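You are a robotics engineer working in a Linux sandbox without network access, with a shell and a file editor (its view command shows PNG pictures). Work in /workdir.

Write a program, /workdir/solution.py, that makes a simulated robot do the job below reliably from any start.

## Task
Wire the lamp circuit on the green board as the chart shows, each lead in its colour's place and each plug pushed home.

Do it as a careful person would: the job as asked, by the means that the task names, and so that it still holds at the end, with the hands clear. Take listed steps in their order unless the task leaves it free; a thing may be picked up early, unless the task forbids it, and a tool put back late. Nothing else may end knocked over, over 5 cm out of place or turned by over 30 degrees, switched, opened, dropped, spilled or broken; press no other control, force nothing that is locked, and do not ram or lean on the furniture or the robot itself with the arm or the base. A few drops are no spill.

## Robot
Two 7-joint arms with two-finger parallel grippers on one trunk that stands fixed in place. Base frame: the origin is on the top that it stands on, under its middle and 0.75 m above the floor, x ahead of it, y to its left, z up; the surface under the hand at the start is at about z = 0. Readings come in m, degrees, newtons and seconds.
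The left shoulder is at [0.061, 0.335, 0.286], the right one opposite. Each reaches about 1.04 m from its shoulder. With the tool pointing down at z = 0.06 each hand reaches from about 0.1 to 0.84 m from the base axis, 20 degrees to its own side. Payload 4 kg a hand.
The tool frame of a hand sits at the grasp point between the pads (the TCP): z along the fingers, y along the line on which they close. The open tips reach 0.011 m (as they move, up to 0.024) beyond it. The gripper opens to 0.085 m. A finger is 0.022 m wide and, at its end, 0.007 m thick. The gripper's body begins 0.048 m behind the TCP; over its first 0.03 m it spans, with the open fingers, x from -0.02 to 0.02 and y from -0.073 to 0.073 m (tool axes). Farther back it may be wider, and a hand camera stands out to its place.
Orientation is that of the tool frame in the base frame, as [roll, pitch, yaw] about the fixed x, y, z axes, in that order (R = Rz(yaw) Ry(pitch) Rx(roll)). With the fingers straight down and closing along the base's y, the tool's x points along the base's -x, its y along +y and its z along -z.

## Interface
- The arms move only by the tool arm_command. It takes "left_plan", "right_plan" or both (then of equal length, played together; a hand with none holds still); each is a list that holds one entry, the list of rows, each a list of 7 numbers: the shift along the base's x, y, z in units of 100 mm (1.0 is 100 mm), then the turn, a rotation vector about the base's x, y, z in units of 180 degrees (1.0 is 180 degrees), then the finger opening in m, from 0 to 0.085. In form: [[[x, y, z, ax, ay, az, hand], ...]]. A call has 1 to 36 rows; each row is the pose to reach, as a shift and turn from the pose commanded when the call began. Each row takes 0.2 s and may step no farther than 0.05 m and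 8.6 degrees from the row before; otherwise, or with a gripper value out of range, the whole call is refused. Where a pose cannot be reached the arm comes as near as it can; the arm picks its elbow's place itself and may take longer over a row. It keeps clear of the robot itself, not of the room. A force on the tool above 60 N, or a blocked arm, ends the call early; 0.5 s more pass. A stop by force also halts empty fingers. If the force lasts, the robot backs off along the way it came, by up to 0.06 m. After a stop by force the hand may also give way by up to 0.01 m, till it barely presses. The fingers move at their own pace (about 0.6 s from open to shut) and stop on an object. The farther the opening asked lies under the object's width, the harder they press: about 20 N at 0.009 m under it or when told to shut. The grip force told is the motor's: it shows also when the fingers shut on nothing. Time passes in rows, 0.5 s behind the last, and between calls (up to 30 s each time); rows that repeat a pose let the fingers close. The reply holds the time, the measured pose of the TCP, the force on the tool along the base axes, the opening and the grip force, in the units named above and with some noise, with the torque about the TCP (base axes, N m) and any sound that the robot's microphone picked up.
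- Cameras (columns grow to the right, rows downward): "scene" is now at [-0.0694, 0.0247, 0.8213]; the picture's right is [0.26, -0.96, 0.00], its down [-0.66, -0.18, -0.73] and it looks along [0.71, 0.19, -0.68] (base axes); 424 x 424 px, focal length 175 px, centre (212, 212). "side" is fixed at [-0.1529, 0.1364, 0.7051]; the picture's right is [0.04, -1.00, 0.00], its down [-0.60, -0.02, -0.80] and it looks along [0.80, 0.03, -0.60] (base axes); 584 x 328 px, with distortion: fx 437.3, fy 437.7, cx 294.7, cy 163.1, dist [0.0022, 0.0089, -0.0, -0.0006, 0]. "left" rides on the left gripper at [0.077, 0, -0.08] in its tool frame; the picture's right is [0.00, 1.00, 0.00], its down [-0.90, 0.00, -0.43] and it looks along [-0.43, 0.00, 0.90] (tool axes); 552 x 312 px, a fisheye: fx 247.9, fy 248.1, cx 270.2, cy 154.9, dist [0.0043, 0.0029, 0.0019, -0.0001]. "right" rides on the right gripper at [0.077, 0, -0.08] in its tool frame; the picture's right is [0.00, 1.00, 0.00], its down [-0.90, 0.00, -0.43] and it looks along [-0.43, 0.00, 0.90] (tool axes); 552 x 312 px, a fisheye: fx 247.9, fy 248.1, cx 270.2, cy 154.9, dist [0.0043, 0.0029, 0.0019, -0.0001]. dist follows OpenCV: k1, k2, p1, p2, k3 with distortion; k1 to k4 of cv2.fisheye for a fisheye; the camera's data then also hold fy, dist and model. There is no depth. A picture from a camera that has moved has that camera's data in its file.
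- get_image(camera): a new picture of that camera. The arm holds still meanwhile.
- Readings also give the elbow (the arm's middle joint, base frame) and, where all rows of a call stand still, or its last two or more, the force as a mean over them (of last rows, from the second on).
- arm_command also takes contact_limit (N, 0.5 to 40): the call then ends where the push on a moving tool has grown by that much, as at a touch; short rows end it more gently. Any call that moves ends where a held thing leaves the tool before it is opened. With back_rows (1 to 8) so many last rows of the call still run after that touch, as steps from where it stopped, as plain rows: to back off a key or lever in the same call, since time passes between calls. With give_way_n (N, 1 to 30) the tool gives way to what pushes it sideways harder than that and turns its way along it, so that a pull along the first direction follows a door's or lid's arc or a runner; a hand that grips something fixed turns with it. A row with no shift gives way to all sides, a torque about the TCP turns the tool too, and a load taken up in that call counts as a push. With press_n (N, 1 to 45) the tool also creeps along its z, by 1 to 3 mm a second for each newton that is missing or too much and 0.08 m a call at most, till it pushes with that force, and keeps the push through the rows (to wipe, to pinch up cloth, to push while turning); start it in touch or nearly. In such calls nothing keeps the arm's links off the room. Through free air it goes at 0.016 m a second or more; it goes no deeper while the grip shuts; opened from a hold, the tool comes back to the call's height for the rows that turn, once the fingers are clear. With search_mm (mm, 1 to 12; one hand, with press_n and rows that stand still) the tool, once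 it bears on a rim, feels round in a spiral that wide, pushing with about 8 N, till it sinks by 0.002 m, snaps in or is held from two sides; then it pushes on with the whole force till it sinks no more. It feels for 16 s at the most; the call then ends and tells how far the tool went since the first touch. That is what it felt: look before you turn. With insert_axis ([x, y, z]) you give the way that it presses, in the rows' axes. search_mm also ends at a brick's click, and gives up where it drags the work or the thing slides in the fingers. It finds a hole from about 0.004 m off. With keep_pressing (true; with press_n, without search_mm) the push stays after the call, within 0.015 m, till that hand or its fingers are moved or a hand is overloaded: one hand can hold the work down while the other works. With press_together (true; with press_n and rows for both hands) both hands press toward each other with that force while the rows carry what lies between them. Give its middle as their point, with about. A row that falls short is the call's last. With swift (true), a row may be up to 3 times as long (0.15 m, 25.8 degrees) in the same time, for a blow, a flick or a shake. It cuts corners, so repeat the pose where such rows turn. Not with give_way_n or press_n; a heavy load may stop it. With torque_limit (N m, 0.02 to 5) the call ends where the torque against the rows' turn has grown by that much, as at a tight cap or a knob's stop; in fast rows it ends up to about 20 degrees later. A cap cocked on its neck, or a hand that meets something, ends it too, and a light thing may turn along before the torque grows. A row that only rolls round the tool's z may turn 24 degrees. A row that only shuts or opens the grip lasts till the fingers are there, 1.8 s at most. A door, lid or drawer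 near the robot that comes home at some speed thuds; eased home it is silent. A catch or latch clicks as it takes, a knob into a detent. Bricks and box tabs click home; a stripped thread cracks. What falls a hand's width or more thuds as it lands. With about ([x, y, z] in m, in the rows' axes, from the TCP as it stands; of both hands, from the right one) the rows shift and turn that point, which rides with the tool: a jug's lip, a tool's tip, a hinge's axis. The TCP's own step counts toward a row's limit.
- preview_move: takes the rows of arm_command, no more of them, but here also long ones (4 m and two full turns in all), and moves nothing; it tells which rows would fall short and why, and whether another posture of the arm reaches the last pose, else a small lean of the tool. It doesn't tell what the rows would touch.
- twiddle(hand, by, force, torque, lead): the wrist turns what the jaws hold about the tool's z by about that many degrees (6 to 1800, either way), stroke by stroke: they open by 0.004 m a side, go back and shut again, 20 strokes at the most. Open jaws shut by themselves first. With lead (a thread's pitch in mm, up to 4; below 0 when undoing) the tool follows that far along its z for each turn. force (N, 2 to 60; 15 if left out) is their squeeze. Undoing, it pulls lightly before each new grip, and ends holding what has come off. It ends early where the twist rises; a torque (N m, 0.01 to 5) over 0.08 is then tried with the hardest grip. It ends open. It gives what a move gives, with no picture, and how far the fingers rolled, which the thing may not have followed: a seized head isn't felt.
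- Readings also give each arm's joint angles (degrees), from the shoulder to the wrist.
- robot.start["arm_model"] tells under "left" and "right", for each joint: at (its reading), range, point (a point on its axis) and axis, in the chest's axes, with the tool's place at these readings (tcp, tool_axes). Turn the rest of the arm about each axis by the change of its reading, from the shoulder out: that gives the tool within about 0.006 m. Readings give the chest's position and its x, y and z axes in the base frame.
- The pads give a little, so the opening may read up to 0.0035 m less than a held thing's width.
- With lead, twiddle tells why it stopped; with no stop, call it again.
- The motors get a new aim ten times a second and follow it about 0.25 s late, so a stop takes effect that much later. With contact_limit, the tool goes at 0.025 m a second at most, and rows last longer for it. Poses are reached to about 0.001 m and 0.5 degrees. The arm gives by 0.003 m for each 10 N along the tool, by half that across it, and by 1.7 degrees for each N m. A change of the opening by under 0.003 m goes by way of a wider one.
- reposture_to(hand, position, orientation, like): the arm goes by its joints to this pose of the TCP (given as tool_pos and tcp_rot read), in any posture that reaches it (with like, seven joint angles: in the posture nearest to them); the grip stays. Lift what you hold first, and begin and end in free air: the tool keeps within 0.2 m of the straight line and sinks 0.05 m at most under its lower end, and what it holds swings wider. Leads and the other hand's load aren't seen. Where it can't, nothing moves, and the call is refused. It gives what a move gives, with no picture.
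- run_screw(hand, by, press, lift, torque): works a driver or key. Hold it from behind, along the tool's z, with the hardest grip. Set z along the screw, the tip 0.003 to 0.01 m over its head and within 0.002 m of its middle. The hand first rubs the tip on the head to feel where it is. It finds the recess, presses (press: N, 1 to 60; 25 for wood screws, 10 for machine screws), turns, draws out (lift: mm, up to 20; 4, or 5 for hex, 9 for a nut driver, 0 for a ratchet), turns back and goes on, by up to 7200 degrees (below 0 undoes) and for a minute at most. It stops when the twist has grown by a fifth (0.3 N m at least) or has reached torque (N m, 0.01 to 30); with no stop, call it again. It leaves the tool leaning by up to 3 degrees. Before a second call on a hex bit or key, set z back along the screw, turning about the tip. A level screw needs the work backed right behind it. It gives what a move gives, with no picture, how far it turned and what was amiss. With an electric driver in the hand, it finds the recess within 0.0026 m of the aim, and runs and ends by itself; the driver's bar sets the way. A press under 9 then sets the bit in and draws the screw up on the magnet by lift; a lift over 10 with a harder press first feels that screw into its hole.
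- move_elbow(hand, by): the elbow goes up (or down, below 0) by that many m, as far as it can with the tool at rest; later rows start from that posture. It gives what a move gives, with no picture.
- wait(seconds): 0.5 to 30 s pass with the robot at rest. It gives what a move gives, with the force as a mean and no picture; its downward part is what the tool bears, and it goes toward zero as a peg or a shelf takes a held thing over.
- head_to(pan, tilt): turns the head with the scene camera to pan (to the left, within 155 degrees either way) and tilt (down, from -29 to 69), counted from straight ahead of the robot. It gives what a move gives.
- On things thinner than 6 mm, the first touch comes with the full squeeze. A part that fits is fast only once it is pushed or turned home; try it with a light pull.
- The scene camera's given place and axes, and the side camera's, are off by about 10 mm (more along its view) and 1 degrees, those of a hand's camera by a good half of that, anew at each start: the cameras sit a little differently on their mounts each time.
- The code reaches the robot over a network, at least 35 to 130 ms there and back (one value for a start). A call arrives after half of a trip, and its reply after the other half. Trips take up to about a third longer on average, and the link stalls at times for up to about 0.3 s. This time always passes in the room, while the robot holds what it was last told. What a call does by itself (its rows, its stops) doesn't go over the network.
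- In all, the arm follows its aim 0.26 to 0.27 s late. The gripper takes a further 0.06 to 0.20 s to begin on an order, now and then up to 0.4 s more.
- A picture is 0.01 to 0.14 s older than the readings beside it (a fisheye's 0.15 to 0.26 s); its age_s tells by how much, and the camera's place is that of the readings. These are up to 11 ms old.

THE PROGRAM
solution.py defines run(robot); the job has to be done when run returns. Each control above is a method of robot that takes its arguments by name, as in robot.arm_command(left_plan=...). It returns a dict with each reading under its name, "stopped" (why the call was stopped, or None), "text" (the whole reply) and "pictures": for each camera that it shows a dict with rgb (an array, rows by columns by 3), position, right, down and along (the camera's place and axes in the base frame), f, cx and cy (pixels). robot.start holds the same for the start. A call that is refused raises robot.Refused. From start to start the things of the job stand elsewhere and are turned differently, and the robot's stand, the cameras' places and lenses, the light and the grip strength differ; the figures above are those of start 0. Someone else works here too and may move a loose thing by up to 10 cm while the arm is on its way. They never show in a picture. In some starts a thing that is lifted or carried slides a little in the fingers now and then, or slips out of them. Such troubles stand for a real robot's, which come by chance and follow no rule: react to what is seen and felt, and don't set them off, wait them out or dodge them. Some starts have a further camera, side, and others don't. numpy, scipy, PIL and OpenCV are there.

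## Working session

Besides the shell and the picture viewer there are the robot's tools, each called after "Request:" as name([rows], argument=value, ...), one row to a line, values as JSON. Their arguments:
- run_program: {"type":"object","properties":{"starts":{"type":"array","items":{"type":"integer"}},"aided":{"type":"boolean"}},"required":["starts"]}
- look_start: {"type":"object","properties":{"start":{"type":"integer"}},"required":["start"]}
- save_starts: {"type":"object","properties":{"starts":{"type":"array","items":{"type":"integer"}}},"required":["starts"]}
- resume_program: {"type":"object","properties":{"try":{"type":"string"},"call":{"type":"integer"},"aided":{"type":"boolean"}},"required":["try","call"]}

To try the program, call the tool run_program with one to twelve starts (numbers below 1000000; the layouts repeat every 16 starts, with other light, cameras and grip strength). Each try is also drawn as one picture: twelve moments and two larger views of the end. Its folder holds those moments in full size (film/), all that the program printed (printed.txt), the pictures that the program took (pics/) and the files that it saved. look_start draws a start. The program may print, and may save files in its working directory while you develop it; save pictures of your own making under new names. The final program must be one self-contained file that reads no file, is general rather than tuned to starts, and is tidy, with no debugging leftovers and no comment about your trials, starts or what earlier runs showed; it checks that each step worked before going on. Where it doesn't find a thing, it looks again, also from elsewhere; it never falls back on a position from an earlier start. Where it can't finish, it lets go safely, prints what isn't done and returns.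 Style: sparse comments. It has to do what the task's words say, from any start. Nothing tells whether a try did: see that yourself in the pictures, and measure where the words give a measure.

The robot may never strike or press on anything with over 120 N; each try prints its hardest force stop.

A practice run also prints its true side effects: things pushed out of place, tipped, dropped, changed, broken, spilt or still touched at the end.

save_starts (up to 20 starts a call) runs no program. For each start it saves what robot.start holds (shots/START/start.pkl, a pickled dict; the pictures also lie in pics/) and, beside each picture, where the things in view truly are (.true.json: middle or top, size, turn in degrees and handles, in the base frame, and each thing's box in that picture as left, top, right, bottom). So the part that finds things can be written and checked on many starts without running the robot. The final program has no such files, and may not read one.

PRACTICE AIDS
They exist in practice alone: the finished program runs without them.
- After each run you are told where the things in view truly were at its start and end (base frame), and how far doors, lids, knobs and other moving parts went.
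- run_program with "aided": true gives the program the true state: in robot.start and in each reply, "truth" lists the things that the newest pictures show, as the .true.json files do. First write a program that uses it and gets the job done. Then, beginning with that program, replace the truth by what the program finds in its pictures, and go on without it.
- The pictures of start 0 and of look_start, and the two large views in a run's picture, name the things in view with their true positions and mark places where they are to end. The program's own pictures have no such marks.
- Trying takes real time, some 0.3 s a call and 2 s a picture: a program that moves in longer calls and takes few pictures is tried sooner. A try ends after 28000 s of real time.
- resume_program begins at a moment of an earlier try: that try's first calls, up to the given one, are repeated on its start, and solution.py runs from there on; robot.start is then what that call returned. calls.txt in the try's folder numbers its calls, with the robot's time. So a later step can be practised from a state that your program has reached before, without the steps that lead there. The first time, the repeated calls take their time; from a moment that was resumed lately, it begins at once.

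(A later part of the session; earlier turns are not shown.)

```bash
cd /workdir && sed -n 1,420p src/e_job.py
```

```text
# ---------------------------------------------------------------- the job

GRIP_BACK = 0.021
PLUG_TURN = -95.0
# Where to feel for a hole, ahead and across from the aim; the hand's camera judges distance less well than direction.
POKES = sorted(((0.0013 * i - 0.0005, 0.00075 * j) for i in range(-5, 6) for j in range(-3, 4) if (i + j) % 2 == 0),
               key=lambda spot: (1 + (spot[0] / 0.0015 + 0.6) ** 2) * (1 + (spot[1] / 0.0011) ** 2) ** 1.5)[:28]


def box_distance(points, low, high):
    q = np.maximum(np.asarray(low) - points, points - np.asarray(high))
    return np.linalg.norm(np.maximum(q, 0), axis=-1) + np.minimum(q.max(-1), 0)


def grasp_pose(plug, lean, skew=0.0, aside=0.0, depth=0.0056):
    """Place and angles of a hand that leans back over the wire by lean, its finger corners depth under the axis."""
    angles = (working_turn(azimuth(plug.axis) + skew), lean - plug.dip)
    corner = plug.at(GRIP_BACK) - depth * plug.R[:, 0] + aside * plug.R[:, 1]
    place = corner - attitude(*angles) @ FINGER_CORNER
    lowest = Frame(place, attitude(*angles)).out(gripper_points(0.02))[:, 2].min()
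    return place + max(0.0, 0.0008 - lowest) * UP, angles


def between_pads(plug):
    """A plug in the tool frame, brought into the middle plane of the jaws."""
    axis = unit(plug.axis * [1, 0, 1])
    return Plug.pointing(plug.at(GRIP_BACK) * [1, 0, 1] + GRIP_BACK * axis, axis, np.array([0.0, 1.0, 0.0]))


class Job:
    def __init__(self, robot):
        self.robot = robot
        self.setbacks = (Trouble, ValueError, robot.Refused)
        self.hand = Hand(robot, "left")
        self.board = self.chart = self.held = self.lay_pose = None
        self.wiring, self.caught = {}, {}
        self.lying = {colour: [] for colour in COLOURS}
        # Sockets that hold a plug, were heard to snap, count as home, and were checked since the last pick.
        self.filled, self.snapped, self.home, self.checked = set(), set(), set(), set()
        self.side = PLUG_TURN
        self.mistaken, self.redone = [], []
        self.room = BOARD_HALF[0] + 0.1

    def socket(self, name):
        return self.board.out([*SOCKETS[name], 0])

    def front_corner(self, end):
        return self.board.out([end * BOARD_HALF[0], -BOARD_HALF[1], -BOARD_TOP])

    def clearance(self, points, but=None):
        """How far points keep from the board, the chart and the plugs."""
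        local = self.board.into(points)
        gaps = [box_distance(local, [*-BOARD_HALF, -1], [*BOARD_HALF, 0])]
        gaps += [box_distance(local, [x - a, y - b, -1], [x + a, y + b, h]) for x, y, a, b, h in PARTS]
        for x, y in (SOCKETS[name] for name in self.filled):
            gaps.append(box_distance(local, [x, y, -1], [x, y, SLEEVE]) - PLUG_R)
        for plug in (plug for plugs in self.lying.values() for plug in plugs):
            if but is None or np.linalg.norm(plug.middle - but.middle) > 0.015:
                gaps.append(box_distance(plug.into(points), [0, 0, -BODY], [0, 0, 0]) - PLUG_R + 0.003)
        if self.chart is not None:
            card = [-CHART_HALF, -0.175, -CHART_DEPTH], [CHART_HALF, CHART_RIDGE, 0]
            gaps.append(box_distance(self.chart.into(points), *card) - 0.01)
        return np.min(gaps + [self.room - local[..., 0]], axis=0).min(-1)

    def within_room(self, place, angles):
        """The pose, drawn back to where the table is known to be free: a wall may stand beyond the lamp's end."""
        farthest = self.board.into(Frame(place, attitude(*angles)).out(gripper_points(0.04)))[:, 0].max()
        return place - max(0.0, farthest + 0.02 - self.room) * self.board.R[:, 0], angles

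    # ---- looking

    def vantage(self, local, turn, tilt):
        """A pose over the board, drawn towards the shoulder as far as the reach asks."""
        place, angles = self.board.out(local), (working_turn(self.board.yaw + turn), tilt)
        for _ in range(20):
            if self.hand.reaches(place, angles):
                break
            place = place + 0.012 * unit((self.hand.shoulder - place) * [1, 1, 0]) * np.sign(
                np.linalg.norm((self.hand.shoulder - place)[:2]) - 0.4)
        return place, angles

    def rise_to(self, place, angles, opening=0.085):
        """Up and out of the wires first, then over with the fingers down; tells whether the hand got there."""
        hand = self.hand
        here, (turn, tilt, _) = hand.tool.o, hand.angles
        if here[2] < 0.18:
            hand.go(self.within_room(np.r_[here[:2], 0.18], (turn, np.clip(tilt, -15, 15))))
        there = hand.go((place, angles), opening=opening)
        if not there:
            hand.straighten()
            there = hand.go((place, angles))
        if place[2] > 0.2:
            hand.straighten()
        return there

    def find_board(self):
        pictures = self.robot.start["pictures"]
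        sights = [spot_board(View(pictures[name]), lifts=(-0.015, 0.015))
                  for name in ("left", "right") if name in pictures]
        for pan, tilt in ((None, None), (30, 50), (0, 55), (60, 50), (-30, 50)):
            if max((score for score, _ in sights), default=0) > 0.45:
                break
            if pan is not None:
                self.robot.head_to(pan=pan, tilt=tilt)
            sights.append(spot_board(View(self.robot.get_image(camera="scene")["pictures"]["scene"])))
        score, guess = max(sights, key=lambda sight: sight[0])
        if score < 0.3:
            raise Trouble("the board is not to be seen")
        self.board = Frame([*guess.o[:2], BOARD_TOP], guess.R)

    def follow_board(self, view, enough=0.5):
        """The board as this view shows it, also if it has been moved; None if it does not."""
        board, _, met = fit_board([view], self.board, self.hand.mount, False, (5, 3, 2, 2))
        if met < enough:
            _, guess = spot_board(view, self.board)
            if guess is None:
                return None
            board, _, met = fit_board([view], guess, self.hand.mount, False, (10, 6, 3, 2, 2))
        note("board", board.o, board.yaw, met)
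        return board if met >= enough else None

    def survey(self):
        """See the board from all round, which also tells how the hand's camera really sits."""
        hand = self.hand
        tour = [((0, -0.1, 0.26), 90, 5), ((0.1, -0.1, 0.19), 0, 8),
                ((0, -0.13, 0.15), -90, 5), ((0.03, -0.15, 0.12), -150, -8)]
        for _ in range(3):
            views, boards = [], []
            for stop in tour:
                if not self.rise_to(*self.vantage(*stop)):
                    continue
                view = hand.look()
                score, guess = spot_board(view, self.board, np.arange(-0.036, 0.037, 0.012))
                if score < 0.35:
                    score, guess = spot_board(view, lifts=(-0.02, 0, 0.02))
                if score >= 0.35:
                    views.append(view)
                    boards.append(guess)
                    self.board = Frame([*guess.o[:2], BOARD_TOP], guess.R)
            if len(views) >= 3:
                board, mount, _ = fit_board(views, *guess_mount(views, boards), True, (12, 8, 5, 3, 2, 2))
                each = [fit_board([view], board, mount, False, (3, 2)) for view in views]
                note("survey", board.o, board.yaw, mount, [(np.round((b.o - board.o) * 1e3, 2), round(m, 2)) for b, _, m in each])
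                if all(m > 0.5 and np.linalg.norm(b.o - board.o) < 0.001 for b, _, m in each):
                    self.board, hand.mount = board, mount
                    return
            tour.reverse()
        raise Trouble("the board could not be measured")

    def read_chart(self):
        dots = {}
        for x, z, tilt in ((0, 0.25, -24), (-0.08, 0.22, -30), (0.08, 0.22, -30),
                           (-0.16, 0.27, -22), (0.16, 0.27, -22), (0, 0.3, -12)):
            self.rise_to(*self.vantage((x, -0.06, z), -90, tilt))
            view = self.hand.look()
            drawing = spot_chart(view, self.board)
            if drawing is None:
                continue
            self.chart = drawing
            self.hand.ridge = drawing.out([(x, CHART_RIDGE, 0) for x in np.linspace(-CHART_HALF, CHART_HALF, 22)])
            dots.update(read_dots(view, drawing))
            note("chart", drawing.o, dots)
            if sorted(dots.values()) == sorted(2 * COLOURS):
                self.wiring = dots
                return
        raise Trouble("the chart could not be read")

    def is_loose(self, view, plug):
        """False for what only looks like a lying plug: print, parts of the board, and plugs in sockets."""
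        ray = at_height(view, plug.middle, np.arange(PLUG_R, 0.3, 0.004))
        local = self.board.into(ray)
        columns = [(*SOCKETS[name], SLEEVE + 0.01) for name in self.filled] + [(*PARTS[2][:2], PARTS[2][4])]
        if any(box_distance(local, [x, y, 0], [x, y, h]).min() < 0.01 for x, y, h in columns):
            return False
        if self.chart is not None:
            card = [-CHART_HALF, -0.165, -0.1], [CHART_HALF, CHART_RIDGE, 0]
            if box_distance(self.chart.into(ray), *card).min() < 0.002:
                return False
        over_board = (abs(self.board.into(at_height(view, plug.middle, BOARD_TOP))[:2]) < BOARD_HALF).all()
        return over_board == (plug.middle[2] > BOARD_TOP)

    def loose_plugs(self, view, colour, centre, half_x, half_y):
        """The loose plugs of a colour round a centre, the surest first."""
        found = [sight for z in (PLUG_R, BOARD_TOP + PLUG_R)
                 for sight in spot_plugs(view, colour, Frame([*centre[:2], z], self.board.R), half_x, half_y)]
        plugs = []
        for score, plug in sorted(found, key=lambda sight: -sight[0]):
            if score > 0.62 and self.is_loose(view, plug) and all(
                    np.linalg.norm(plug.middle - other.at(BODY * 0.8)) > 0.03 for other in plugs):
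                note("  seen", colour, round(score, 2), self.board.into(plug.middle).round(3), round(wrap(azimuth(plug.axis) - self.board.yaw)))
                plugs.append(plug)
        return plugs

    def open_sockets(self, colour):
        return [name for name in SOCKETS if self.wiring[name] == colour and name not in self.filled]

    def overview(self, wanted):
        """Find the board and the loose plugs; looks from further places until one of the wanted colour shows."""
        for stop in (((0, -0.17, 0.28), -90, 3), ((-0.18, -0.1, 0.22), -100, 0), ((0.16, -0.08, 0.2), -80, 0),
                     ((0, -0.02, 0.24), -90, 0), ((0, -0.2, 0.2), -170, 0), ((0.05, -0.18, 0.22), 0, 5)):
            self.rise_to(*self.vantage(*stop))
            view = self.hand.look()
            board = self.follow_board(view)
            if board is None:
                continue
            self.board = board
            for colour in COLOURS:
                count = len(self.open_sockets(colour))
                plugs = self.loose_plugs(view, colour, board.out([0, -0.12, 0]), 0.5, 0.32) if count else []
                plugs = [p for p in plugs if all(np.linalg.norm(p.middle - m) > 0.015 for m in self.mistaken)]
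                self.lying[colour] = plugs[:count]
                self.room = max([self.room] + [board.into(plug.middle)[0] + 0.065 for plug in self.lying[colour]])
                if len(self.lying[colour]) == 2:
                    wire = board.into(np.linspace(*(plug.at(SLEEVE) for plug in self.lying[colour]), 80))[:, :2]
                    gaps = box_distance(wire, -BOARD_HALF, BOARD_HALF)
                    if gaps.min() < 0.02:
                        self.caught[colour] = np.sign(wire[gaps.argmin(), 0])
            if self.lying[wanted]:
                return
        self.mistaken = []
        raise Trouble(f"no loose {wanted} plug is to be seen")

    # ---- picking up

    def plan_grasp(self, plug, crowded=False):
        """The best grasp from which the plug can be set upright, if any: cost, place, angles, opening."""
        best = None
        for lean in (50, 45, 40, 55):
            for skew in (0, 8, -8, 16, -16, 24, -24):
                for opening, aside in ((0.03, 0), (0.023, 0), (0.026, 0.003), (0.026, -0.003)):
                    cost = abs(lean - 50) / 10 + abs(skew) / 8 + abs(aside) * 150
                    cost += (opening < 0.03) * (-0.3 if crowded else 0.3)
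                    if best is not None and cost > best[0]:
                        continue
                    place, angles = grasp_pose(plug, lean, skew, aside, 0.0026 if crowded else 0.0056)
                    if not (self.hand.reaches(place, angles) and self.hand.reaches(place + 0.06 * UP, angles)):
                        continue
                    gap = self.clearance(Frame(place, attitude(*angles)).out(gripper_points(opening)), plug)
                    gap += 0.005 * (plug.middle[2] > BOARD_TOP)
                    cost += max(0.0, 0.005 - gap) * 600
                    if gap > 0.0005 and (best is None or cost < best[0]):
                        best = (cost, place, angles, opening)
        return best

    def choose(self, colour):
        """Which plug to take and its socket, so that the lead's other end is dragged least."""
        plugs, sockets = self.lying[colour], self.open_sockets(colour)
        options = []
        for plug in plugs:
            grasp = self.plan_grasp(plug)
            for name in sockets:
                cost = 0.5 if grasp is None else 0.005 * grasp[0]
                cost += 0.5 * np.linalg.norm(plug.middle - self.socket(name))
                if colour in self.caught:
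                    cost += 3 * np.linalg.norm(plug.middle - self.front_corner(self.caught[colour]))
                for other, rest in ((o, r) for o in plugs for r in sockets if o is not plug and r != name):
                    cost += 0.5 * np.linalg.norm(other.middle - self.socket(rest))
                    cost += 0.5 * abs(np.linalg.norm(other.middle - self.socket(name)) - 0.27)
                options.append((cost, plug, name))
        return min(options, key=lambda option: option[0])[1:]

    def close_view(self, plug, eyes, lift):
        """Look at a plug, ahead of the fingers, from the first of these (aside, height) that the arm can take."""
        hand = self.hand
        turn = working_turn(azimuth(plug.axis))
        for angles in ((turn, 28), (turn, 14), (np.clip(turn, -150, 100), 5), (PLUG_TURN, 5)):
            for aside, height in eyes:
                rise = UP - np.tan(np.radians(angles[1] - 19)) * heading(angles[0])
                eye = plug.middle + aside * plug.R[:, 1] + (height + lift) * rise
                place = eye - attitude(*angles) @ hand.camera_at
                points = Frame(place, attitude(*angles)).out(gripper_points(0.04))
                if hand.reaches(place, angles) and self.clearance(points) > 0.015:
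                    stops = [(place, angles)]
                    if abs(angles[0] - hand.angles[0]) > 25:
                        raised = [np.r_[p[:2], max(p[2], 0.2)] for p in (place, (place + hand.tool.o) / 2, hand.tool.o)]
                        upright = next((p for p in raised if hand.reaches(p, (angles[0], 5))), raised[-1])
                        stops.insert(0, self.within_room(upright, (angles[0], 5)))
                    hand.must_go(*stops, opening=0.04)
                    return hand.look()
        raise Trouble("the plug is out of reach")

    def two_views(self, colour, rough, lift):
        """A loose plug as two close views show it: score, share of edges met, plug, the second view."""
        out = np.sign(rough.R[:, 1] @ -self.board.R[:, 1]) or 1.0
        first = self.close_view(rough, [(0.11 * out, 0.2), (0.07 * out, 0.21), (-0.11 * out, 0.2),
                                        (0.06 * out, 0.25)], lift)
        plugs = self.loose_plugs(first, colour, rough.middle, 0.14, 0.14)
        if not plugs:
            self.mistaken.append(rough.middle)
            raise Trouble(f"the {colour} plug is not where it seemed to be")
        seen = min(plugs, key=lambda plug: np.linalg.norm(plug.middle - rough.middle) + 0.03 * plugs.index(plug))
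        side = np.sign((first.camera.o - seen.middle) @ seen.R[:, 1])
        second = self.close_view(seen, [(-0.05 * side, 0.18), (-0.05 * side, 0.21), (-0.02 * side, 0.2),
                                        (0.015 * side, 0.18), (-0.04 * side, 0.25)], lift)
        score, plug = cross_bearings(first, second, colour, seen)
        plug, met = fit_plug([first, second], colour, plug, [0.003, 0.003, 0.005, 0.1, 0.1])
        note("measured", round(score, 2), round(met, 2), plug.at(0.0135), plug.dip, truth=colour)
        return score, met, plug, second

    def measure(self, colour, rough):
        """The pose of a loose plug, and whether another lead lies against it."""
        # From higher up, the fingers cannot brush a wire and move the plug between the views.
        for lift in (0.0, 0.07):
            score, met, plug, view = self.two_views(colour, rough, lift)
            if score > 0.88:
                break
        if score < 0.6 or met < 0.6:
            self.mistaken.append(rough.middle)
            raise Trouble(f"two views of the {colour} plug do not agree")
        rest = PLUG_R + BODY / 2 * abs(plug.axis[2])
        if plug.middle[2] < rest + 0.002:
            axis = plug.axis if abs(plug.dip) > 3 else heading(azimuth(plug.axis))
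            plug = Plug.pointing(np.r_[plug.middle[:2], PLUG_R + BODY / 2 * abs(axis[2])] + BODY / 2 * axis, axis)
        beside = np.array([plug.at(back) + side * aside * plug.R[:, 1] - 0.0045 * UP for side in (-1, 1)
                           for back in np.arange(0.012, 0.034, 0.003) for aside in np.arange(0.006, 0.025, 0.002)])
        crowded = any((view.sample(view.share(other), beside) > 0.5).sum() > 1 for other in COLOURS if other != colour)
        return Plug.pointing(plug.o, plug.axis), crowded

    def pick(self, colour, rough):
        hand = self.hand
        plug, crowded = self.measure(colour, rough)
        self.lying[colour] = [other for other in self.lying[colour] if other is not rough]
        grasp = self.plan_grasp(plug, crowded)
        if grasp is None:
            self.shift(colour, plug)
            raise Trouble(f"the {colour} plug lay awkwardly")
        _, place, angles, opening = grasp
        note("grasp", grasp, crowded)
        hand.go(((hand.tool.o + place + 0.05 * UP) / 2, (hand.angles[:2] + angles) / 2), opening=opening)
        hand.must_go((place + 0.05 * UP, angles))
        hand.must_go((place + 0.018 * UP, angles), pace=0.5)
        view = hand.look()
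        again, met = fit_plug([view], colour, plug, [0.0001, 0.003, 0.003, 0.1, 0.002])
        note("again", (again.o - plug.o) * 1e3, met)
        if met < 0.55 or np.linalg.norm(again.middle - plug.middle) > 0.004:
            raise Trouble(f"the {colour} plug has moved")
        hand.slide_to(place + (again.middle - plug.middle) * [1, 1, 0], step=0.004)
        if hand.force[2] > 2 or hand.reply["stopped"]:
            hand.slide_to(hand.tool.o + 0.0005 * UP)
        width = hand.shut_on(2 * PLUG_R)
        self.held = between_pads(again.inside(hand.tool))
        self.lay_pose = hand.tool.o, hand.angles
        if not 0.0105 < width < 0.0148:
            raise Trouble(f"the fingers shut to {width * 1000:.0f} mm, not on the plug alone")
        if plug.middle[2] > 2 * PLUG_R:
            self.lay_pose = grasp_pose(self.free_spot(colour, plug.middle), angles[1] + plug.dip)
        hand.slide_to(hand.tool.o + 0.03 * UP - 0.01 * heading(azimuth(plug.axis)))
        self.check_hold(colour)

    def free_spot(self, colour, near):
        """How a plug of this lead could lie in front of the board, slack and easy to take."""
        ends = [self.socket(name) for name in self.filled if self.wiring[name] == colour]
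        other_end = (ends + [plug.middle for plug in self.lying[colour]] + [self.board.o])[0]
        options = []
        for x, y in product(np.linspace(-0.24, 0.18, 8), (-0.15, -0.2)):
            middle = self.board.out([x, y, PLUG_R - BOARD_TOP])
            axis = heading(azimuth(middle - other_end))
            plug = Plug.pointing(middle + BODY / 2 * axis, axis)
            cost = abs(np.linalg.norm(middle - other_end) - 0.25) + 0.2 * np.linalg.norm(middle - near)
            options.append((cost + 4 * max(0.0, 0.045 - self.clearance(middle[None])), plug))
        plugs = [plug for _, plug in sorted(options, key=lambda option: option[0])]
        return next((plug for plug in plugs if self.plan_grasp(plug)), plugs[0])

    def shift(self, colour, plug):
        """Take a plug from above, any way round that fits, to lay it elsewhere."""
        hand, options = self.hand, []
        for skew, opening, cost in ((0, 0.024, 0), (25, 0.032, 2), (-25, 0.032, 2), (90, 0.064, 5)):
            for flip, tilt, aside in product((0, 180), (0, 15, -15), (0, 0.009, -0.009)):
                angles = (working_turn(azimuth(plug.axis) + skew + flip), tilt)
                points = gripper_points(opening) @ attitude(*angles).T
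                place = plug.middle + aside * heading(angles[0]) - attitude(*angles) @ [0, 0, FINGER_CORNER[2]]
                place[2] = max(plug.middle[2] - 0.005, 0.001) - points[:, 2].min()
                gap = self.clearance(place + points, plug) + 0.005 * (plug.middle[2] > BOARD_TOP)
                if gap > 0.0005 and hand.reaches(place, angles) and hand.reaches(place + 0.08 * UP, angles):
                    options.append((cost + abs(tilt) / 30 + abs(aside) * 80 + max(0.0, 0.005 - gap) * 600
                                    + abs(angles[0] - PLUG_TURN) / 500, place, angles, opening, skew, flip))
        if not options:
            raise Trouble(f"the {colour} plug cannot be gripped where it lies")
        _, place, (turn, tilt), opening, skew, flip = min(options, key=lambda option: option[0])
        note("shift", place, turn, tilt, opening, skew, flip)
        self.rise_to(np.r_[place[:2], 0.2], (turn, 0), opening)
        hand.must_go((place + 0.03 * UP, (turn, tilt)))
        hand.slide_to(place, step=0.004, contact_limit=5)
        if hand.shut_on(2 * PLUG_R) < 0.002:
            return
        spot = self.free_spot(colour, plug.middle)
        pointing = azimuth(plug.axis) if skew == 90 else turn + flip
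        angles = (np.clip(turn + wrap(azimuth(spot.axis) - pointing), -190, 150), tilt)
        self.held = plug.inside(hand.tool)
        self.lay_pose = spot.middle + 0.002 * UP - attitude(*angles) @ self.held.middle, angles

    def free_wire(self, colour):
        """Draw the wire out to the front, in case a corner of the board rests on it."""
        hand = self.hand
        end = self.caught.pop(colour)
        corner, outward = self.front_corner(end), self.board.R @ unit([0.3 * end, -1, 0])
        tail = self.held.at(SLEEVE)
        length = np.linalg.norm((hand.tool.out(tail) - corner)[:2])
        if length > 0.16 or self.board.into(hand.tool.o)[0] * end < BOARD_HALF[0] - 0.05:
            return
        turn, tilt, _ = hand.angles
        angles = (turn + np.clip(azimuth(outward) - turn, -45, 45), tilt)
        hand.must_go(*((corner + reach * outward + 0.025 * UP - attitude(*angles) @ tail, angles)
                       for reach in (max(0.75 * length, 0.03), length + 0.045)), contact_limit=12)
        note("freed", length, hand.force)
        self.check_hold(colour)

    def check_hold(self, colour):
        """See how the plug sits in the fingers now; gives the view."""
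        hand = self.hand
        if hand.read("grip_width") < 0.009:
            self.held = None
            raise Trouble(f"the {colour} plug slipped out")
        view = hand.look()
        plug = between_pads(self.held).carried_by(hand.tool)
        score, slide = slide_plug(view, colour, plug, np.arange(-0.014, 0.0141, 0.0005))
        plug, met = fit_plug([view], colour, plug.slid(slide), [0.0001, 0.0001, 0.004, 0.002, 0.002], (3, 2, 1.5))
        note("hold", round(score, 2), round(met, 2), (self.held.into(plug.inside(hand.tool).o) * 1e3).round(2), plug.at(0.0125), plug.dip, truth=colour)
        if score < 0.2 or met < 0.2:
            raise Trouble(f"the {colour} plug does not sit right in the fingers")
```

```bash
cd /workdir && sed -n 420,760p src/e_job.py
```

```text
            raise Trouble(f"the {colour} plug does not sit right in the fingers")
        self.held = plug.inside(hand.tool)
        return view

    def put_down(self):
        """Lay the held plug back where it was taken, or just open, and draw back."""
        hand = self.hand
        if self.held is not None:
            place, angles = self.lay_pose
            away = np.linalg.norm((hand.tool.o - place)[:2]) > 0.03 or abs(hand.angles[0] - angles[0]) > 20
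            if away and hand.read("grip_width") > 0.002:
                here = np.r_[hand.tool.o[:2], max(0.12, hand.tool.o[2])]
                halfway = np.r_[(here + place)[:2] / 2, 0.12], ((hand.angles[0] + angles[0]) / 2, 0)
                above = np.r_[place[:2], 0.11], (angles[0], min(angles[1], 15))
                hand.go((here, hand.angles), halfway, above, (place + 0.04 * UP, angles), contact_limit=8)
            if np.linalg.norm((hand.tool.o - place)[:2]) < 0.03 and hand.read("grip_width") > 0.002:
                hand.slide_to(place + 0.002 * UP, step=0.004, contact_limit=8)
        self.held = None
        if hand.opening < 0.02:
            hand.grip(min(hand.read("grip_width") + 0.014, 0.085))
        if hand.tool.o[2] < 0.12:
            hand.slide_to(hand.tool.o - 0.04 * hand.tool.R[:, 2])

    # ---- plugging in

    def best_turn(self, name, point, tilt):
        """The side from which to bring a point of the tool to a socket, clear of the plugs round it."""
        options = []
        for turn in PLUG_TURN + np.arange(-50, 71, 5):
            home = self.socket(name) - attitude(turn, tilt) @ point
            way = home, home + 0.07 * UP, home + 0.09 * UP + 0.06 * heading(turn)
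            if all(self.hand.reaches(place, (turn, tilt)) for place in way):
                lane = Frame.level(*self.socket(name), turn)
                gap = min([0.05] + [box_distance(lane.into(self.socket(other)), [-0.015, 0, 0], [0.11, 0, 0])
                                    for other in self.filled - {name}])
                options.append((abs(turn - PLUG_TURN) / 3000 - gap, turn))
        if not options:
            raise Trouble(f"socket {name} is out of reach")
        return min(options)[1]

    def upright(self, name, tip_height, back=0.0):
        """Place and angles that hold the plug upright with its tip over a socket, or back from there."""
        tilt = -np.degrees(np.arctan2(self.held.axis[0], self.held.axis[2]))
        tip = self.socket(name) + tip_height * UP + back * heading(self.side)
        return tip - attitude(self.side, tilt) @ self.held.at(-PIN), (self.side, tilt)

    def carry(self, colour, name):
        hand = self.hand
        self.side = self.best_turn(name, self.held.o, self.upright(name, 0)[1][1])
        place, angles = self.upright(name, 0.065, 0.06)
        here, turn = hand.tool.o, hand.angles[0]
        lifted = np.r_[here[:2] + 0.35 * (place - here)[:2], max(0.12, here[2])]
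        nearly = np.r_[here[:2] + 0.8 * (place - here)[:2], place[2]]
        stops = [(here + 0.03 * UP, hand.angles), self.within_room(lifted, (turn, 5)),
                 (nearly, (angles[0], -10)), (place, angles)]
        if not hand.go(*stops, contact_limit=3.5) and hand.read("grip_width") > 0.009:
            if not hand.reply["stopped"]:
                raise Trouble("the hand fell short of the socket")
            self.caught[colour] = np.sign(hand.force @ self.board.R[:, 0])
            raise Trouble(f"the {colour} lead is held back")
        for tip_height, back in ((0.022, 0.035), (0.008, 0.0)):
            view = self.check_hold(colour)
            self.aim_at(view, name)
            hand.go(self.upright(name, tip_height, back), pace=0.5)

    def aim_at(self, view, name):
        """Bring the board's place up to date from a low view, which tells left and right better than distance."""
        board = self.follow_board(view, 0.35)
        if board is None:
            raise Trouble("the board is not where it was")
        off = board.out([*SOCKETS[name], 0]) - self.socket(name)
        across = self.hand.tool.R[:, 1]
        note("aim", (off @ across * 1e3).round(2), (off @ np.cross(UP, across) * 1e3).round(2))
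        if np.linalg.norm(off) <= 0.002:
            board = Frame(self.board.o + (off @ across) * across * [1, 1, 0], self.board.R)
        self.board = board

    def tip(self):
        return self.hand.tool.out(self.held.at(-PIN))

    def tip_to(self, place, **options):
        return self.hand.slide_to(place - self.hand.tool.R @ self.held.at(-PIN), **options)

    def wire_across(self, view, name):
        """Whether a wire shows where the plug's body is to sit, or on both sides of its pin."""
        socket = self.socket(name)
        seat = socket + np.array([r * heading(a) + z * UP for r in (0.003, 0.006, 0.008)
                                  for a in range(0, 360, 10) for z in (0.002, 0.006, 0.01)])
        on_ring = np.linalg.norm(at_height(view, seat, BOARD_TOP) - socket, axis=1) < RING_R + 0.003
        flanks = self.held.carried_by(self.hand.tool).out(
            [[(0, y, z) for z in np.linspace(-0.004, 0.016, 21)] for y in (-0.0125, -0.011, 0.011, 0.0125)])
        for colour in COLOURS:
            on_seat, on_flanks = (view.sample(view.share(colour), points) > 0.5 for points in (seat, flanks))
            note("across", colour, np.mean(on_seat & ~(on_ring & (colour == "red"))), on_flanks.any(1))
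            if np.mean(on_seat & ~(on_ring & (colour == "red"))) > 0.025 or on_flanks.any(1).all():
                return True
        return False

    def clear_socket(self, colour, name):
        """Swing the plug out and back till no wire lies across the socket; gives the last view."""
        view = self.check_hold(colour)
        for aside, back in ((0.07, 0), (-0.07, 0), (0.07, -0.05), (-0.07, -0.05)):
            if not self.wire_across(view, name):
                break
            place, angles = self.upright(name, 0.06)
            out = self.within_room(place + aside * heading(self.side + 90) + back * heading(self.side), angles)
            self.hand.go((place, angles), out, contact_limit=3)
            self.hand.go((place, angles), self.upright(name, 0.008), contact_limit=5)
            view = self.check_hold(colour)
        return view

    def poke(self, spot):
        """Lower the pin at a spot, and follow it as long as it slides down a socket's rim; tells whether it is in."""
        self.tip_to(spot + 0.003 * UP)
        last = np.inf
        for _ in range(5):
            self.tip_to(np.r_[spot[:2], BOARD_TOP - 0.004], step=0.001, contact_limit=3.5)
            tip, sideways = self.tip(), self.hand.force * [1, 1, 0]
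            note("poke", ((tip - spot) * 1e3).round(2), self.hand.force)
            if tip[2] < BOARD_TOP - 0.002:
                return True
            if tip[2] > last - 0.0003 and np.linalg.norm(sideways) < 2:
                break
            if np.linalg.norm(sideways) >= 2:
                spot = tip + 0.0005 * unit(sideways)
            last = tip[2]
        return False

    def enter(self, colour, name):
        """Feel the pin into the hole."""
        hand = self.hand
        self.aim_at(self.clear_socket(colour, name), name)
        for ahead, across in POKES:
            note("spot", round(ahead * 1e3, 1), round(across * 1e3, 1))
            if self.poke(self.socket(name) + ahead * heading(self.side) + across * heading(self.side + 90)):
                return
            hand.slide_to(hand.tool.o + 0.008 * UP)
            if hand.read("grip_width") < 0.009:
                # The plug may have stayed behind in the socket.
                self.filled.add(name)
            self.check_hold(colour)
        raise Trouble(f"the pin did not find socket {name}")

    def press(self, travel, force):
        """Push down till the plug snaps home or the force is reached; tells whether it snapped."""
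        hand = self.hand
        hand.heard = ""
        hand.slide_to(hand.tool.o - travel * UP, step=0.0012, contact_limit=force)
        note("pressed", (hand.force), hand.heard)
        if hand.force[2] > 3:
            hand.slide_to(hand.tool.o)
        return "snap" in hand.heard

    def pin_is_in(self):
        """Whether the socket holds the plug against a light push sideways."""
        hand = self.hand
        start = hand.tool.o + 0.001 * UP
        hand.slide_to(start)
        free = hand.slide_to(start + 0.005 * hand.tool.R[:, 1], step=0.0005, contact_limit=2.5)
        hand.slide_to(start)
        note("pin is in", not free)
        return not free

    def standing(self, view, name):
        """How far the plug in a socket seems to stand out, and whether it is clearly "home", "proud" or neither."""
        colour = self.wiring[name]
        front = not (colour == "red" and name in RED_RINGS)
        plug = Plug.pointing(self.socket(name), -UP, self.board.R[:, 0])
        score, slide = slide_plug(view, colour, plug, np.arange(-PIN, 0.002, 0.0005), front)
        plug, met = fit_plug([view], colour, plug.slid(slide), [0.0003, 0.0003, 0.002, 0.03, 0.03], (2, 1.5), front)
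        note("stands", name, round(score, 2), round(met, 2), ((plug.o - self.socket(name)) * 1e3).round(1), truth=colour)
        gap = plug.o[2] - BOARD_TOP
        least_score, least_met, play = (0.65, 0.55, 0.0015) if front else (0.55, 0.9, 0.0023)
        if score > least_score and met > least_met and abs(gap) < play:
            return gap, "home"
        return gap, "proud" if score > least_score - 0.05 and met > least_met and gap > play + 0.0007 else None

    def look_at(self, name):
        view = self.hand.look()
        self.aim_at(view, name)
        note("close look")
        return self.standing(view, name)

    def let_go(self):
        hand = self.hand
        hand.grip(0.026)
        self.held = None
        hand.slide_to(hand.tool.o - 0.04 * hand.tool.R[:, 2])

    def insert(self, colour, name):
        self.enter(colour, name)
        self.snapped.discard(name)
        if self.press(self.tip()[2] - BOARD_TOP + PIN + 0.008, 15):
            self.snapped.add(name)
        elif self.hand.read("grip_width") > 0.004 and not self.pin_is_in():
            raise Trouble(f"the pin missed socket {name}")
        note("front", (self.tip() + PIN * UP - self.socket(name)) * 1e3)
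        self.filled.add(name)
        self.let_go()
        if name in self.snapped and self.look_at(name)[1] != "proud":
            self.home.add(name)

    def push_home(self, name):
        """Take the plug in a socket by its sleeve, and push on its shoulder."""
        hand = self.hand
        corner, tilt = FINGER_CORNER * [-1, 1, 1], -42
        turn = self.best_turn(name, corner + [0.018, 0, 0.02], tilt)

        def pose(height, back):
            return self.socket(name) + height * UP - attitude(turn, tilt) @ (corner + [0, 0, back]), (turn, tilt)

        if np.linalg.norm(hand.tool.o - pose(NECK, 0.04)[0]) > 0.06:
            self.rise_to(pose(0.12, 0.08)[0], (turn, -10), 0.026)
            hand.must_go(pose(NECK, 0.09))
        hand.must_go(pose(NECK, 0.035), opening=0.026)
        gap, state = self.look_at(name)
        height, is_home = NECK + np.clip(gap, 0.001, 0.009), state == "home"
        for _ in range(0 if is_home else 4):
            hand.go(pose(height, 0), pace=0.4)
            width = hand.shut_on(2 * NECK_R)
            note("neck width", width)
            if width < 0.002:
                self.filled.discard(name)
                break
            if 0.0045 < width < 0.0095:
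                if self.press(height - NECK + 0.012, 20) or name not in self.snapped and self.press(0.014, 20):
                    self.snapped.add(name)
                note("corner", hand.tool.out(corner)[2] - BOARD_TOP)
                is_home = name in self.snapped and hand.tool.out(corner)[2] - BOARD_TOP < NECK + 0.004
                break
            height += 0.004 if width > 0.007 else -0.005
            hand.grip(0.026)
        self.let_go()
        if is_home and state != "home" and self.redone.count(name) < 2 and self.look_at(name)[1] == "proud":
            self.redone.append(name)
        elif is_home:
            self.home.add(name)
            self.checked.add(name)
            return
        if name in self.filled:
            self.unplug(name)
        raise Trouble(f"no plug went home in socket {name}")

    def unplug(self, name):
        """Draw out a plug that will not go home, as when a wire lies under it."""
        hand, colour = self.hand, self.wiring[name]
        self.filled.discard(name)
        spot = self.free_spot(colour, self.socket(name))
        place, angles = self.lay_pose = grasp_pose(spot, 50)
        self.held = spot.inside(Frame(place, attitude(*angles)))
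        self.side = self.best_turn(name, self.held.o, -40)
        place, angles = self.upright(name, 0.003 - PIN)
        note("unplug", name, self.board.into(spot.middle))
        hand.go((place - 0.04 * attitude(*angles)[:, 2], angles), opening=0.026)
        hand.go((place, angles), pace=0.4)
        if hand.shut_on(2 * PLUG_R) < 0.01 or not hand.slide_to(place + 0.025 * UP, step=0.002, contact_limit=14):
            self.filled.add(name)
            self.let_go()

    def inspect(self):
        """Look at the sockets from low down; a plug that is not seen to be home has to be felt."""
        doubtful = self.home - self.checked
        for x, turn in ((-0.18, -125), (0.05, -105), (-0.07, -105), (0.02, -140), (-0.16, -90), (0.13, -85)):
            if not doubtful:
                break
            self.rise_to(*self.vantage((x, -0.17, 0.13), turn, -28))
            view = self.hand.look()
            self.board = self.follow_board(view) or self.board
            doubtful = {name for name in doubtful if self.standing(view, name)[1] != "home"}
        self.home -= doubtful
        return not doubtful

    def step(self, colour):
        proud = [name for name in self.filled - self.home if self.wiring[name] == colour]
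        if proud:
            note("== push", proud[0])
            return self.push_home(proud[0])
        self.overview(colour)
        plug, name = self.choose(colour)
        note("== take", colour, self.board.into(plug.middle).round(3), "to", name)
        self.pick(colour, plug)
        self.checked.clear()
        if colour in self.caught:
            self.free_wire(colour)
        self.carry(colour, name)
        self.insert(colour, name)

    def prepare(self):
        Hand(self.robot, "right").go((np.array([0.36, -0.33, 0.3]), (180, 0)))
        self.find_board()
        self.rise_to(np.r_[self.hand.tool.o[:2], 0.37], (165, 0))
        self.survey()
        self.read_chart()

    def work(self):
        """The shortest link first; a lead that keeps failing waits for the others."""
        self.prepare()
        ends = {colour: [name for name in SOCKETS if self.wiring[name] == colour] for colour in COLOURS}
        order = sorted(COLOURS, key=lambda colour: np.linalg.norm(np.subtract(*map(SOCKETS.get, ends[colour]))))
        failures = dict.fromkeys(order, 0)
        for _ in range(36):
            left = [colour for colour in order if not self.home.issuperset(ends[colour]) and failures[colour] < 8]
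            if not left:
                if self.inspect():
                    break
                continue
            colour = min(left, key=lambda colour: failures[colour] // 3)
            try:
                self.step(colour)
            except self.setbacks as trouble:
                print(f"Trying again: {trouble}.")
                failures[colour] += 1
                self.put_down()
            if self.hand.read("grip_width") < self.hand.opening - 0.01:
                raise Trouble("the fingers do not open")

    def withdraw(self):
        self.put_down()
        if self.board is not None:
            self.rise_to(*self.vantage((0, -0.17, 0.28), -90, 3))


def run(robot):
    job = Job(robot)
    for part in (job.work, job.withdraw):
        try:
            part()
        except job.setbacks as trouble:
            print(f"Stopped: {trouble}.")
    missing = [name for name in SOCKETS if name not in job.home]
    print(f"Not done: no plug is home in {', '.join(missing)}." if missing else "All six plugs are home.")
```

```bash
cd /workdir && cat src/a_head.py src/dev.py src/exp12.py; cat src/c_plug.py
```

```text
"""Wire the lamp circuit as its chart shows, with the left hand and its camera."""
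from itertools import product

import cv2
import numpy as np
from scipy.ndimage import map_coordinates
from scipy.optimize import least_squares
from scipy.spatial.transform import Rotation as Rot

UP = np.array([0.0, 0.0, 1.0])
COLOURS = ("red", "yellow", "blue")

# The board, in its own frame: x from the cells to the lamp, y to the back (m).
BOARD_HALF = np.array([0.17, 0.09])
BOARD_TOP = 0.032
PANELS = ((-0.1627, -0.0681), (-0.0597, 0.0468), (0.0554, 0.1627))
PANEL_HALF = 0.0827
SOCKETS = {"+": (-0.135, -0.012), "-": (-0.135, -0.064), "A": (-0.035, -0.060),
           "B": (0.025, -0.060), "C": (0.078, -0.050), "D": (0.135, -0.050)}
RED_RINGS = "+AC"
RING_R = 0.0095
# Cell holder, switch and lamp: x, y, half length, half width, height over the board.
PARTS = ((-0.116, 0.031, 0.033, 0.019, 0.016), (-0.005, 0.029, 0.019, 0.010, 0.015),
         (0.110, 0.026, 0.018, 0.018, 0.036))

# The chart is a tent card with a drawing of the board on its front.
CHART_HALF, CHART_DEPTH, CHART_RIDGE = 0.21, 0.193, 0.14
CHART_LEAN = 30.0
DRAWING_HEIGHT, DRAWING_SCALE = 0.147, 1.08

# A plug is placed by the middle of its body's front face; lengths run back from there.
PIN, BODY, NECK, SLEEVE = 0.014, 0.0274, 0.0307, 0.0395
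PLUG_R, NECK_R, SLEEVE_R = 0.0064, 0.0037, 0.0027


def unit(v):
    v = np.asarray(v, float)
    return v / np.linalg.norm(v, axis=-1, keepdims=True)


def heading(deg):
    return np.array([np.cos(np.radians(deg)), np.sin(np.radians(deg)), 0.0])


def azimuth(v):
    return float(np.degrees(np.arctan2(v[1], v[0])))


def wrap(deg):
    return (deg + 180.0) % 360.0 - 180.0


class Frame:
    def __init__(self, origin, axes):
        self.o, self.R = np.asarray(origin, float), np.asarray(axes, float)

    @classmethod
    def level(cls, x, y, z, yaw):
        return cls([x, y, z], Rot.from_euler("z", yaw, degrees=True).as_matrix())

    @property
    def yaw(self):
        return azimuth(self.R[:, 0])

    def out(self, local):
        return np.asarray(local, float) @ self.R.T + self.o

    def into(self, world):
        return (np.asarray(world, float) - self.o) @ self.R

    def nudged(self, d):
        return Frame(self.out(d[:3]), self.R @ Rot.from_rotvec(d[3:6]).as_matrix())




import pickle, traceback
LOG=[]; OUT=[]; ALL=[]
np.set_printoptions(precision=4,suppress=True,linewidth=200)
def say(*a): OUT.append(' '.join(str(x) for x in a))
_print=print
def print(*a): say('!!',*a); _print(*a)
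class Spy:
    def __init__(s,r): s.r=r; s.start=r.start; s.Refused=r.Refused; s.last=r.start; s.n=0
    def __getattr__(s,name):
        f=getattr(s.r,name)
        def call(**kw):
            r=f(**kw); s.n+=1
            if name=='get_image':
                LOG.append((s.n,kw['camera'],{**s.last,**r},snap())); say(f'   #{s.n} pic',kw['camera'],len(LOG)-1)
            elif name!='preview_move':
                s.last=r; h='right' if 'right_plan' in kw or kw.get('hand')=='right' else 'left'
                ex={k[:70]:v for k,v in r.items() if not k.startswith(('left_','right_','chest','head','stopped')) and 'joints allow' not in k and k not in('truth','pictures','text','time')}
                a=angles_of(Rot.from_euler('xyz',r[h+'_tcp_rot'],degrees=True).as_matrix())
                say(f'   #{s.n} {r["time"]}',name[:4],h[0],{k:v for k,v in kw.items() if k in('contact_limit',)} or '',r[h+'_tool_pos'],a.round().astype(int),'F',r.get(h+'_mean force',r[h+'_wrist_force']),'w',r[h+'_grip_width'],r[h+'_finger_force'],'q',np.round(r[h+'_joint angles']).astype(int),'e',r[h+'_elbow'][2],(r['stopped'] or '')[:90],ex or '')
            return r
        return call
JOB=[]
def snap():
    if not JOB: return None
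    j=JOB[0]; f=lambda x: None if x is None else (x.o,x.R)
    return dict(seats=[s.tolist() for s in j.hand.seats[:4]],mount=j.hand.mount,board=f(j.board),chart=f(j.chart),held=f(j.held),filled=set(j.filled),home=set(j.home),wiring=dict(j.wiring),room=j.room,tool=f(j.hand.tool))
def note(*a,truth=None):
    T=[(t['centre'],t.get('tilt')) for t in LOG[-1][2].get('truth',[]) if t['name']==f'{truth} plug'] if truth and LOG else ''
    say(*[round(float(x),4) if isinstance(x,(float,np.floating)) else x for x in a],T or '')
_run=run; _init=Job.__init__
def _init2(s,r): _init(s,r); JOB[:]=[s]
Job.__init__=_init2
def run(robot):
    try: _run(Spy(robot))
    except Exception: print(traceback.format_exc())
    finally:
        for e in LOG:
            p=e[2]['pictures'][e[1]]; p['rgb']=cv2.imencode('.png',p['rgb'])[1]
            e[2]['pictures']={e[1]:p}; e[2].pop('arm_model',None)
        pickle.dump(LOG,open('log.pkl','wb')); open('notes.txt','w').write('\n'.join(OUT)+'\n')

# practice harness: the fingers open over the board for some of the plugs
import random
COUNT=[0]; _enter=Job.enter
def enter(self,colour,name):
    rnd=random.Random(int(abs(self.hand.mount[0])*1e7)); which=rnd.sample(range(7),2)
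    COUNT[0]+=1
    if COUNT[0]-1 in which:
        rnd=random.Random(int(abs(self.hand.mount[1])*1e7)+COUNT[0]); hand=self.hand
        off=rnd.uniform(0.002,0.015)*heading(rnd.uniform(0,360))+rnd.uniform(0,0.03)*UP
        note('== drop',name,off)
        hand.slide_to(hand.tool.o+off); hand.grip(0.03); hand.grip(0.0)
    return _enter(self,colour,name)
Job.enter=enter
# ---------------------------------------------------------------- plugs

class Plug(Frame):
    """Origin in the front face of the body, z out along the pin, y across (level, or along the jaws)."""

    @classmethod
    def pointing(cls, front, axis, across=None):
        across = unit(np.cross(axis, UP) if across is None else across - (across @ axis) * axis)
        return cls(front, np.column_stack([np.cross(across, axis), across, axis]))

    @property
    def axis(self):
        return self.R[:, 2]

    @property
    def middle(self):
        return self.at(BODY / 2)

    @property
    def dip(self):
        return float(np.degrees(np.arcsin(-self.axis[2])))

    def at(self, back):
        return self.o - np.multiply.outer(back, self.axis)

    def nudged(self, d):
        frame = super().nudged(d)
        return Plug(frame.o, frame.R)

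    def slid(self, forward):
        return Plug(self.at(-forward), self.R)

    def inside(self, frame):
        return Plug(frame.into(self.o), frame.R.T @ self.R)

    def carried_by(self, frame):
        return Plug(frame.out(self.o), frame.R @ self.R)


def plug_probes():
    """Points back and aside from the front face, weighted for what is and is not coloured there."""
    groups = (([(b, s) for b in np.arange(0.002, 0.027, 0.004) for s in (-0.004, 0, 0.004)], 0.8),
              ([(b, 0) for b in (0.031, 0.034, 0.038, 0.042)], 0.2),
              ([(b, s) for b in np.arange(0.002, 0.042, 0.005) for s in (-0.0095, 0.0095)], -0.5),
              ([(b, s) for b in (0.033, 0.037) for s in (-0.0065, 0.0065)], -0.15),
              ([(b, s) for b in (-0.002, -0.006, -0.010) for s in (-0.004, 0, 0, 0, 0.004)], -0.5))
    return (np.array([p for points, _ in groups for p in points]),
            np.array([weight / len(points) for points, weight in groups for _ in points]))


def plug_scores(view, share, middles, axes):
    """How well the picture shows a plug at each middle along each axis; 1 at best."""
    probes, weights = plug_probes()
    middles, axes = np.broadcast_arrays(middles, axes)
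    aside = unit(np.cross(axes, middles - view.camera.o))
    points = (middles[..., None, :] + (BODY / 2 - probes[:, :1]) * axes[..., None, :]
              + probes[:, 1:] * aside[..., None, :])
    return view.sample(share, points) @ weights


def match_plug(view, share, middle):
    """The best level plug near a point: score, plug."""
    axes = np.array([heading(turn) for turn in range(0, 360, 5)])
    for step, span in ((0.003, range(-3, 4)), (0.001, range(-2, 3))):
        spots = middle + step * np.array([(i, j, 0) for i in span for j in span])
        scores = plug_scores(view, share, spots[:, None], axes)
        i, j = np.unravel_index(scores.argmax(), scores.shape)
        middle = spots[i]
    return float(scores[i, j]), Plug.pointing(middle + axes[j] * BODY / 2, axes[j])


def spot_plugs(view, colour, area, half_x, half_y):
    """Plugs of a colour that seem to lie in the xy plane of area: (score, plug)."""
    cell, share = 0.0015, view.share(colour)
    xs, ys = np.arange(-half_x, half_x, cell), np.arange(-half_y, half_y, cell)
    thick = cv2.GaussianBlur(view.unroll(share, area, xs, ys), (0, 0), 0.005 / cell)
    found = []
    for _ in range(24):
        _, peak, _, (i, j) = cv2.minMaxLoc(thick)
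        if peak < 0.42:
            break
        cv2.circle(thick, (i, j), int(0.02 / cell), 0, -1)
        found.append(match_plug(view, share, area.out([xs[i], ys[j], 0])))
    return found


def at_height(view, points, heights):
    """Where the camera's rays through points meet heights."""
    eye = view.camera.o
    return eye + np.asarray((heights - eye[2]) / (points[..., 2] - eye[2]))[..., None] * (points - eye)


def cross_bearings(first, second, colour, seen):
    """The plug in space, from how it seems to lie in the first view and from the second: score, plug."""
    ray = unit(seen.middle - first.camera.o)
    middles = at_height(first, seen.middle, np.arange(PLUG_R, 0.11, 0.002))
    axes = unit(seen.axis + np.tan(np.radians(np.arange(-45, 61, 5)))[:, None] * ray)
    middles = middles[:, None, None] + np.arange(-0.006, 0.0061, 0.002)[:, None] * axes[:, None]
    axes = np.broadcast_to(axes[:, None], middles.shape)
    scores = sum(plug_scores(view, view.share(colour), middles, axes) for view in (first, second)) / 2
    best = np.unravel_index((scores - 0.1 * abs(axes[..., 2])).argmax(), scores.shape)
    return float(scores[best]), Plug.pointing(middles[best] + axes[best] * BODY / 2, axes[best])


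def plug_outline(view, plug, front=True):
    """The coloured part's outline as the camera sees it, in the plug's frame: points, directions."""
    eye, axis = plug.into(view.camera.o), np.array([0.0, 0.0, 1.0])
    facing = unit(eye * [1, 1, 0])
    aside = np.cross(axis, facing)
    points, inward, along = [], [], []
    for start, end, first, last, count in ((0, BODY, PLUG_R, PLUG_R, 12), (BODY, NECK, PLUG_R, NECK_R, 3),
                                           (NECK, SLEEVE, NECK_R, SLEEVE_R, 4)):
        for part in (np.arange(count) + 1) / (count + 1):
            for side in (aside, -aside):
                points.append((first + part * (last - first)) * side - (start + part * (end - start)) * axis)
                along.append(unit((last - first) * side - (end - start) * axis))
                inward.append(unit((last - first) * -axis - (end - start) * side))
    rim = facing * (-1 if eye[2] > 0 else 1)
    for a in np.radians([-50, -40, -30, -20, 20, 30, 40, 50] if front else []):
        points.append(PLUG_R * (np.cos(a) * rim + np.sin(a) * aside))
        inward.append(-axis)
        along.append(np.cos(a) * aside - np.sin(a) * rim)
    return np.array(points), np.array([inward, along])


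def fit_plug(views, colour, plug, slack, reaches=(4, 2.5, 1.5), front=True):
    """Refine a plug's pose; slack is how far it may be off along and about its axes. Gives plug, share met."""
    tints = [view.tint(colour) for view in views]
    d = np.zeros(6)

    def errors(d):
        now = plug.nudged(d)
        return np.concatenate([misfit(v, now.out(o[0]), f) for v, o, f in zip(views, outlines, found)])

    for reach in reaches:
        now = plug.nudged(d)
        outlines = [plug_outline(view, now, front) for view in views]
        found = [find_edges(view, tint, now.out(points), directions @ now.R.T, reach, 4)
                 for view, tint, (points, directions) in zip(views, tints, outlines)]
        d = solve(lambda d: np.r_[softened(errors(d), reach / 3), 0.6 * d / np.r_[slack, 0.01]], d)
    return plug.nudged(d), (abs(errors(d)) < 1.3).sum() / sum(len(o[0]) for o in outlines)


def slide_plug(view, colour, plug, slides, front=True):
    """Which slide along its axis best fits the plug's front and shoulder: score, slide."""
    points, (inward, _) = plug_outline(view, plug, front)
    ends = abs(inward[:, 2]) > 0.3
    moved = plug.out(points[ends]) + slides[:, None, None] * plug.axis
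    share = view.share(colour)
    contrast = sum(view.sample(share, moved + step * inward[ends] @ plug.R.T) * np.sign(step)
                   for step in (0.0005, 0.0012, -0.0005, -0.0012)).mean(1) / 2
    scores = plug_scores(view, share, plug.at(BODY / 2 - slides), plug.axis)
    best = (scores + (0.5 if front else 4) * contrast).argmax()
    return float(scores[best]), float(slides[best])
```

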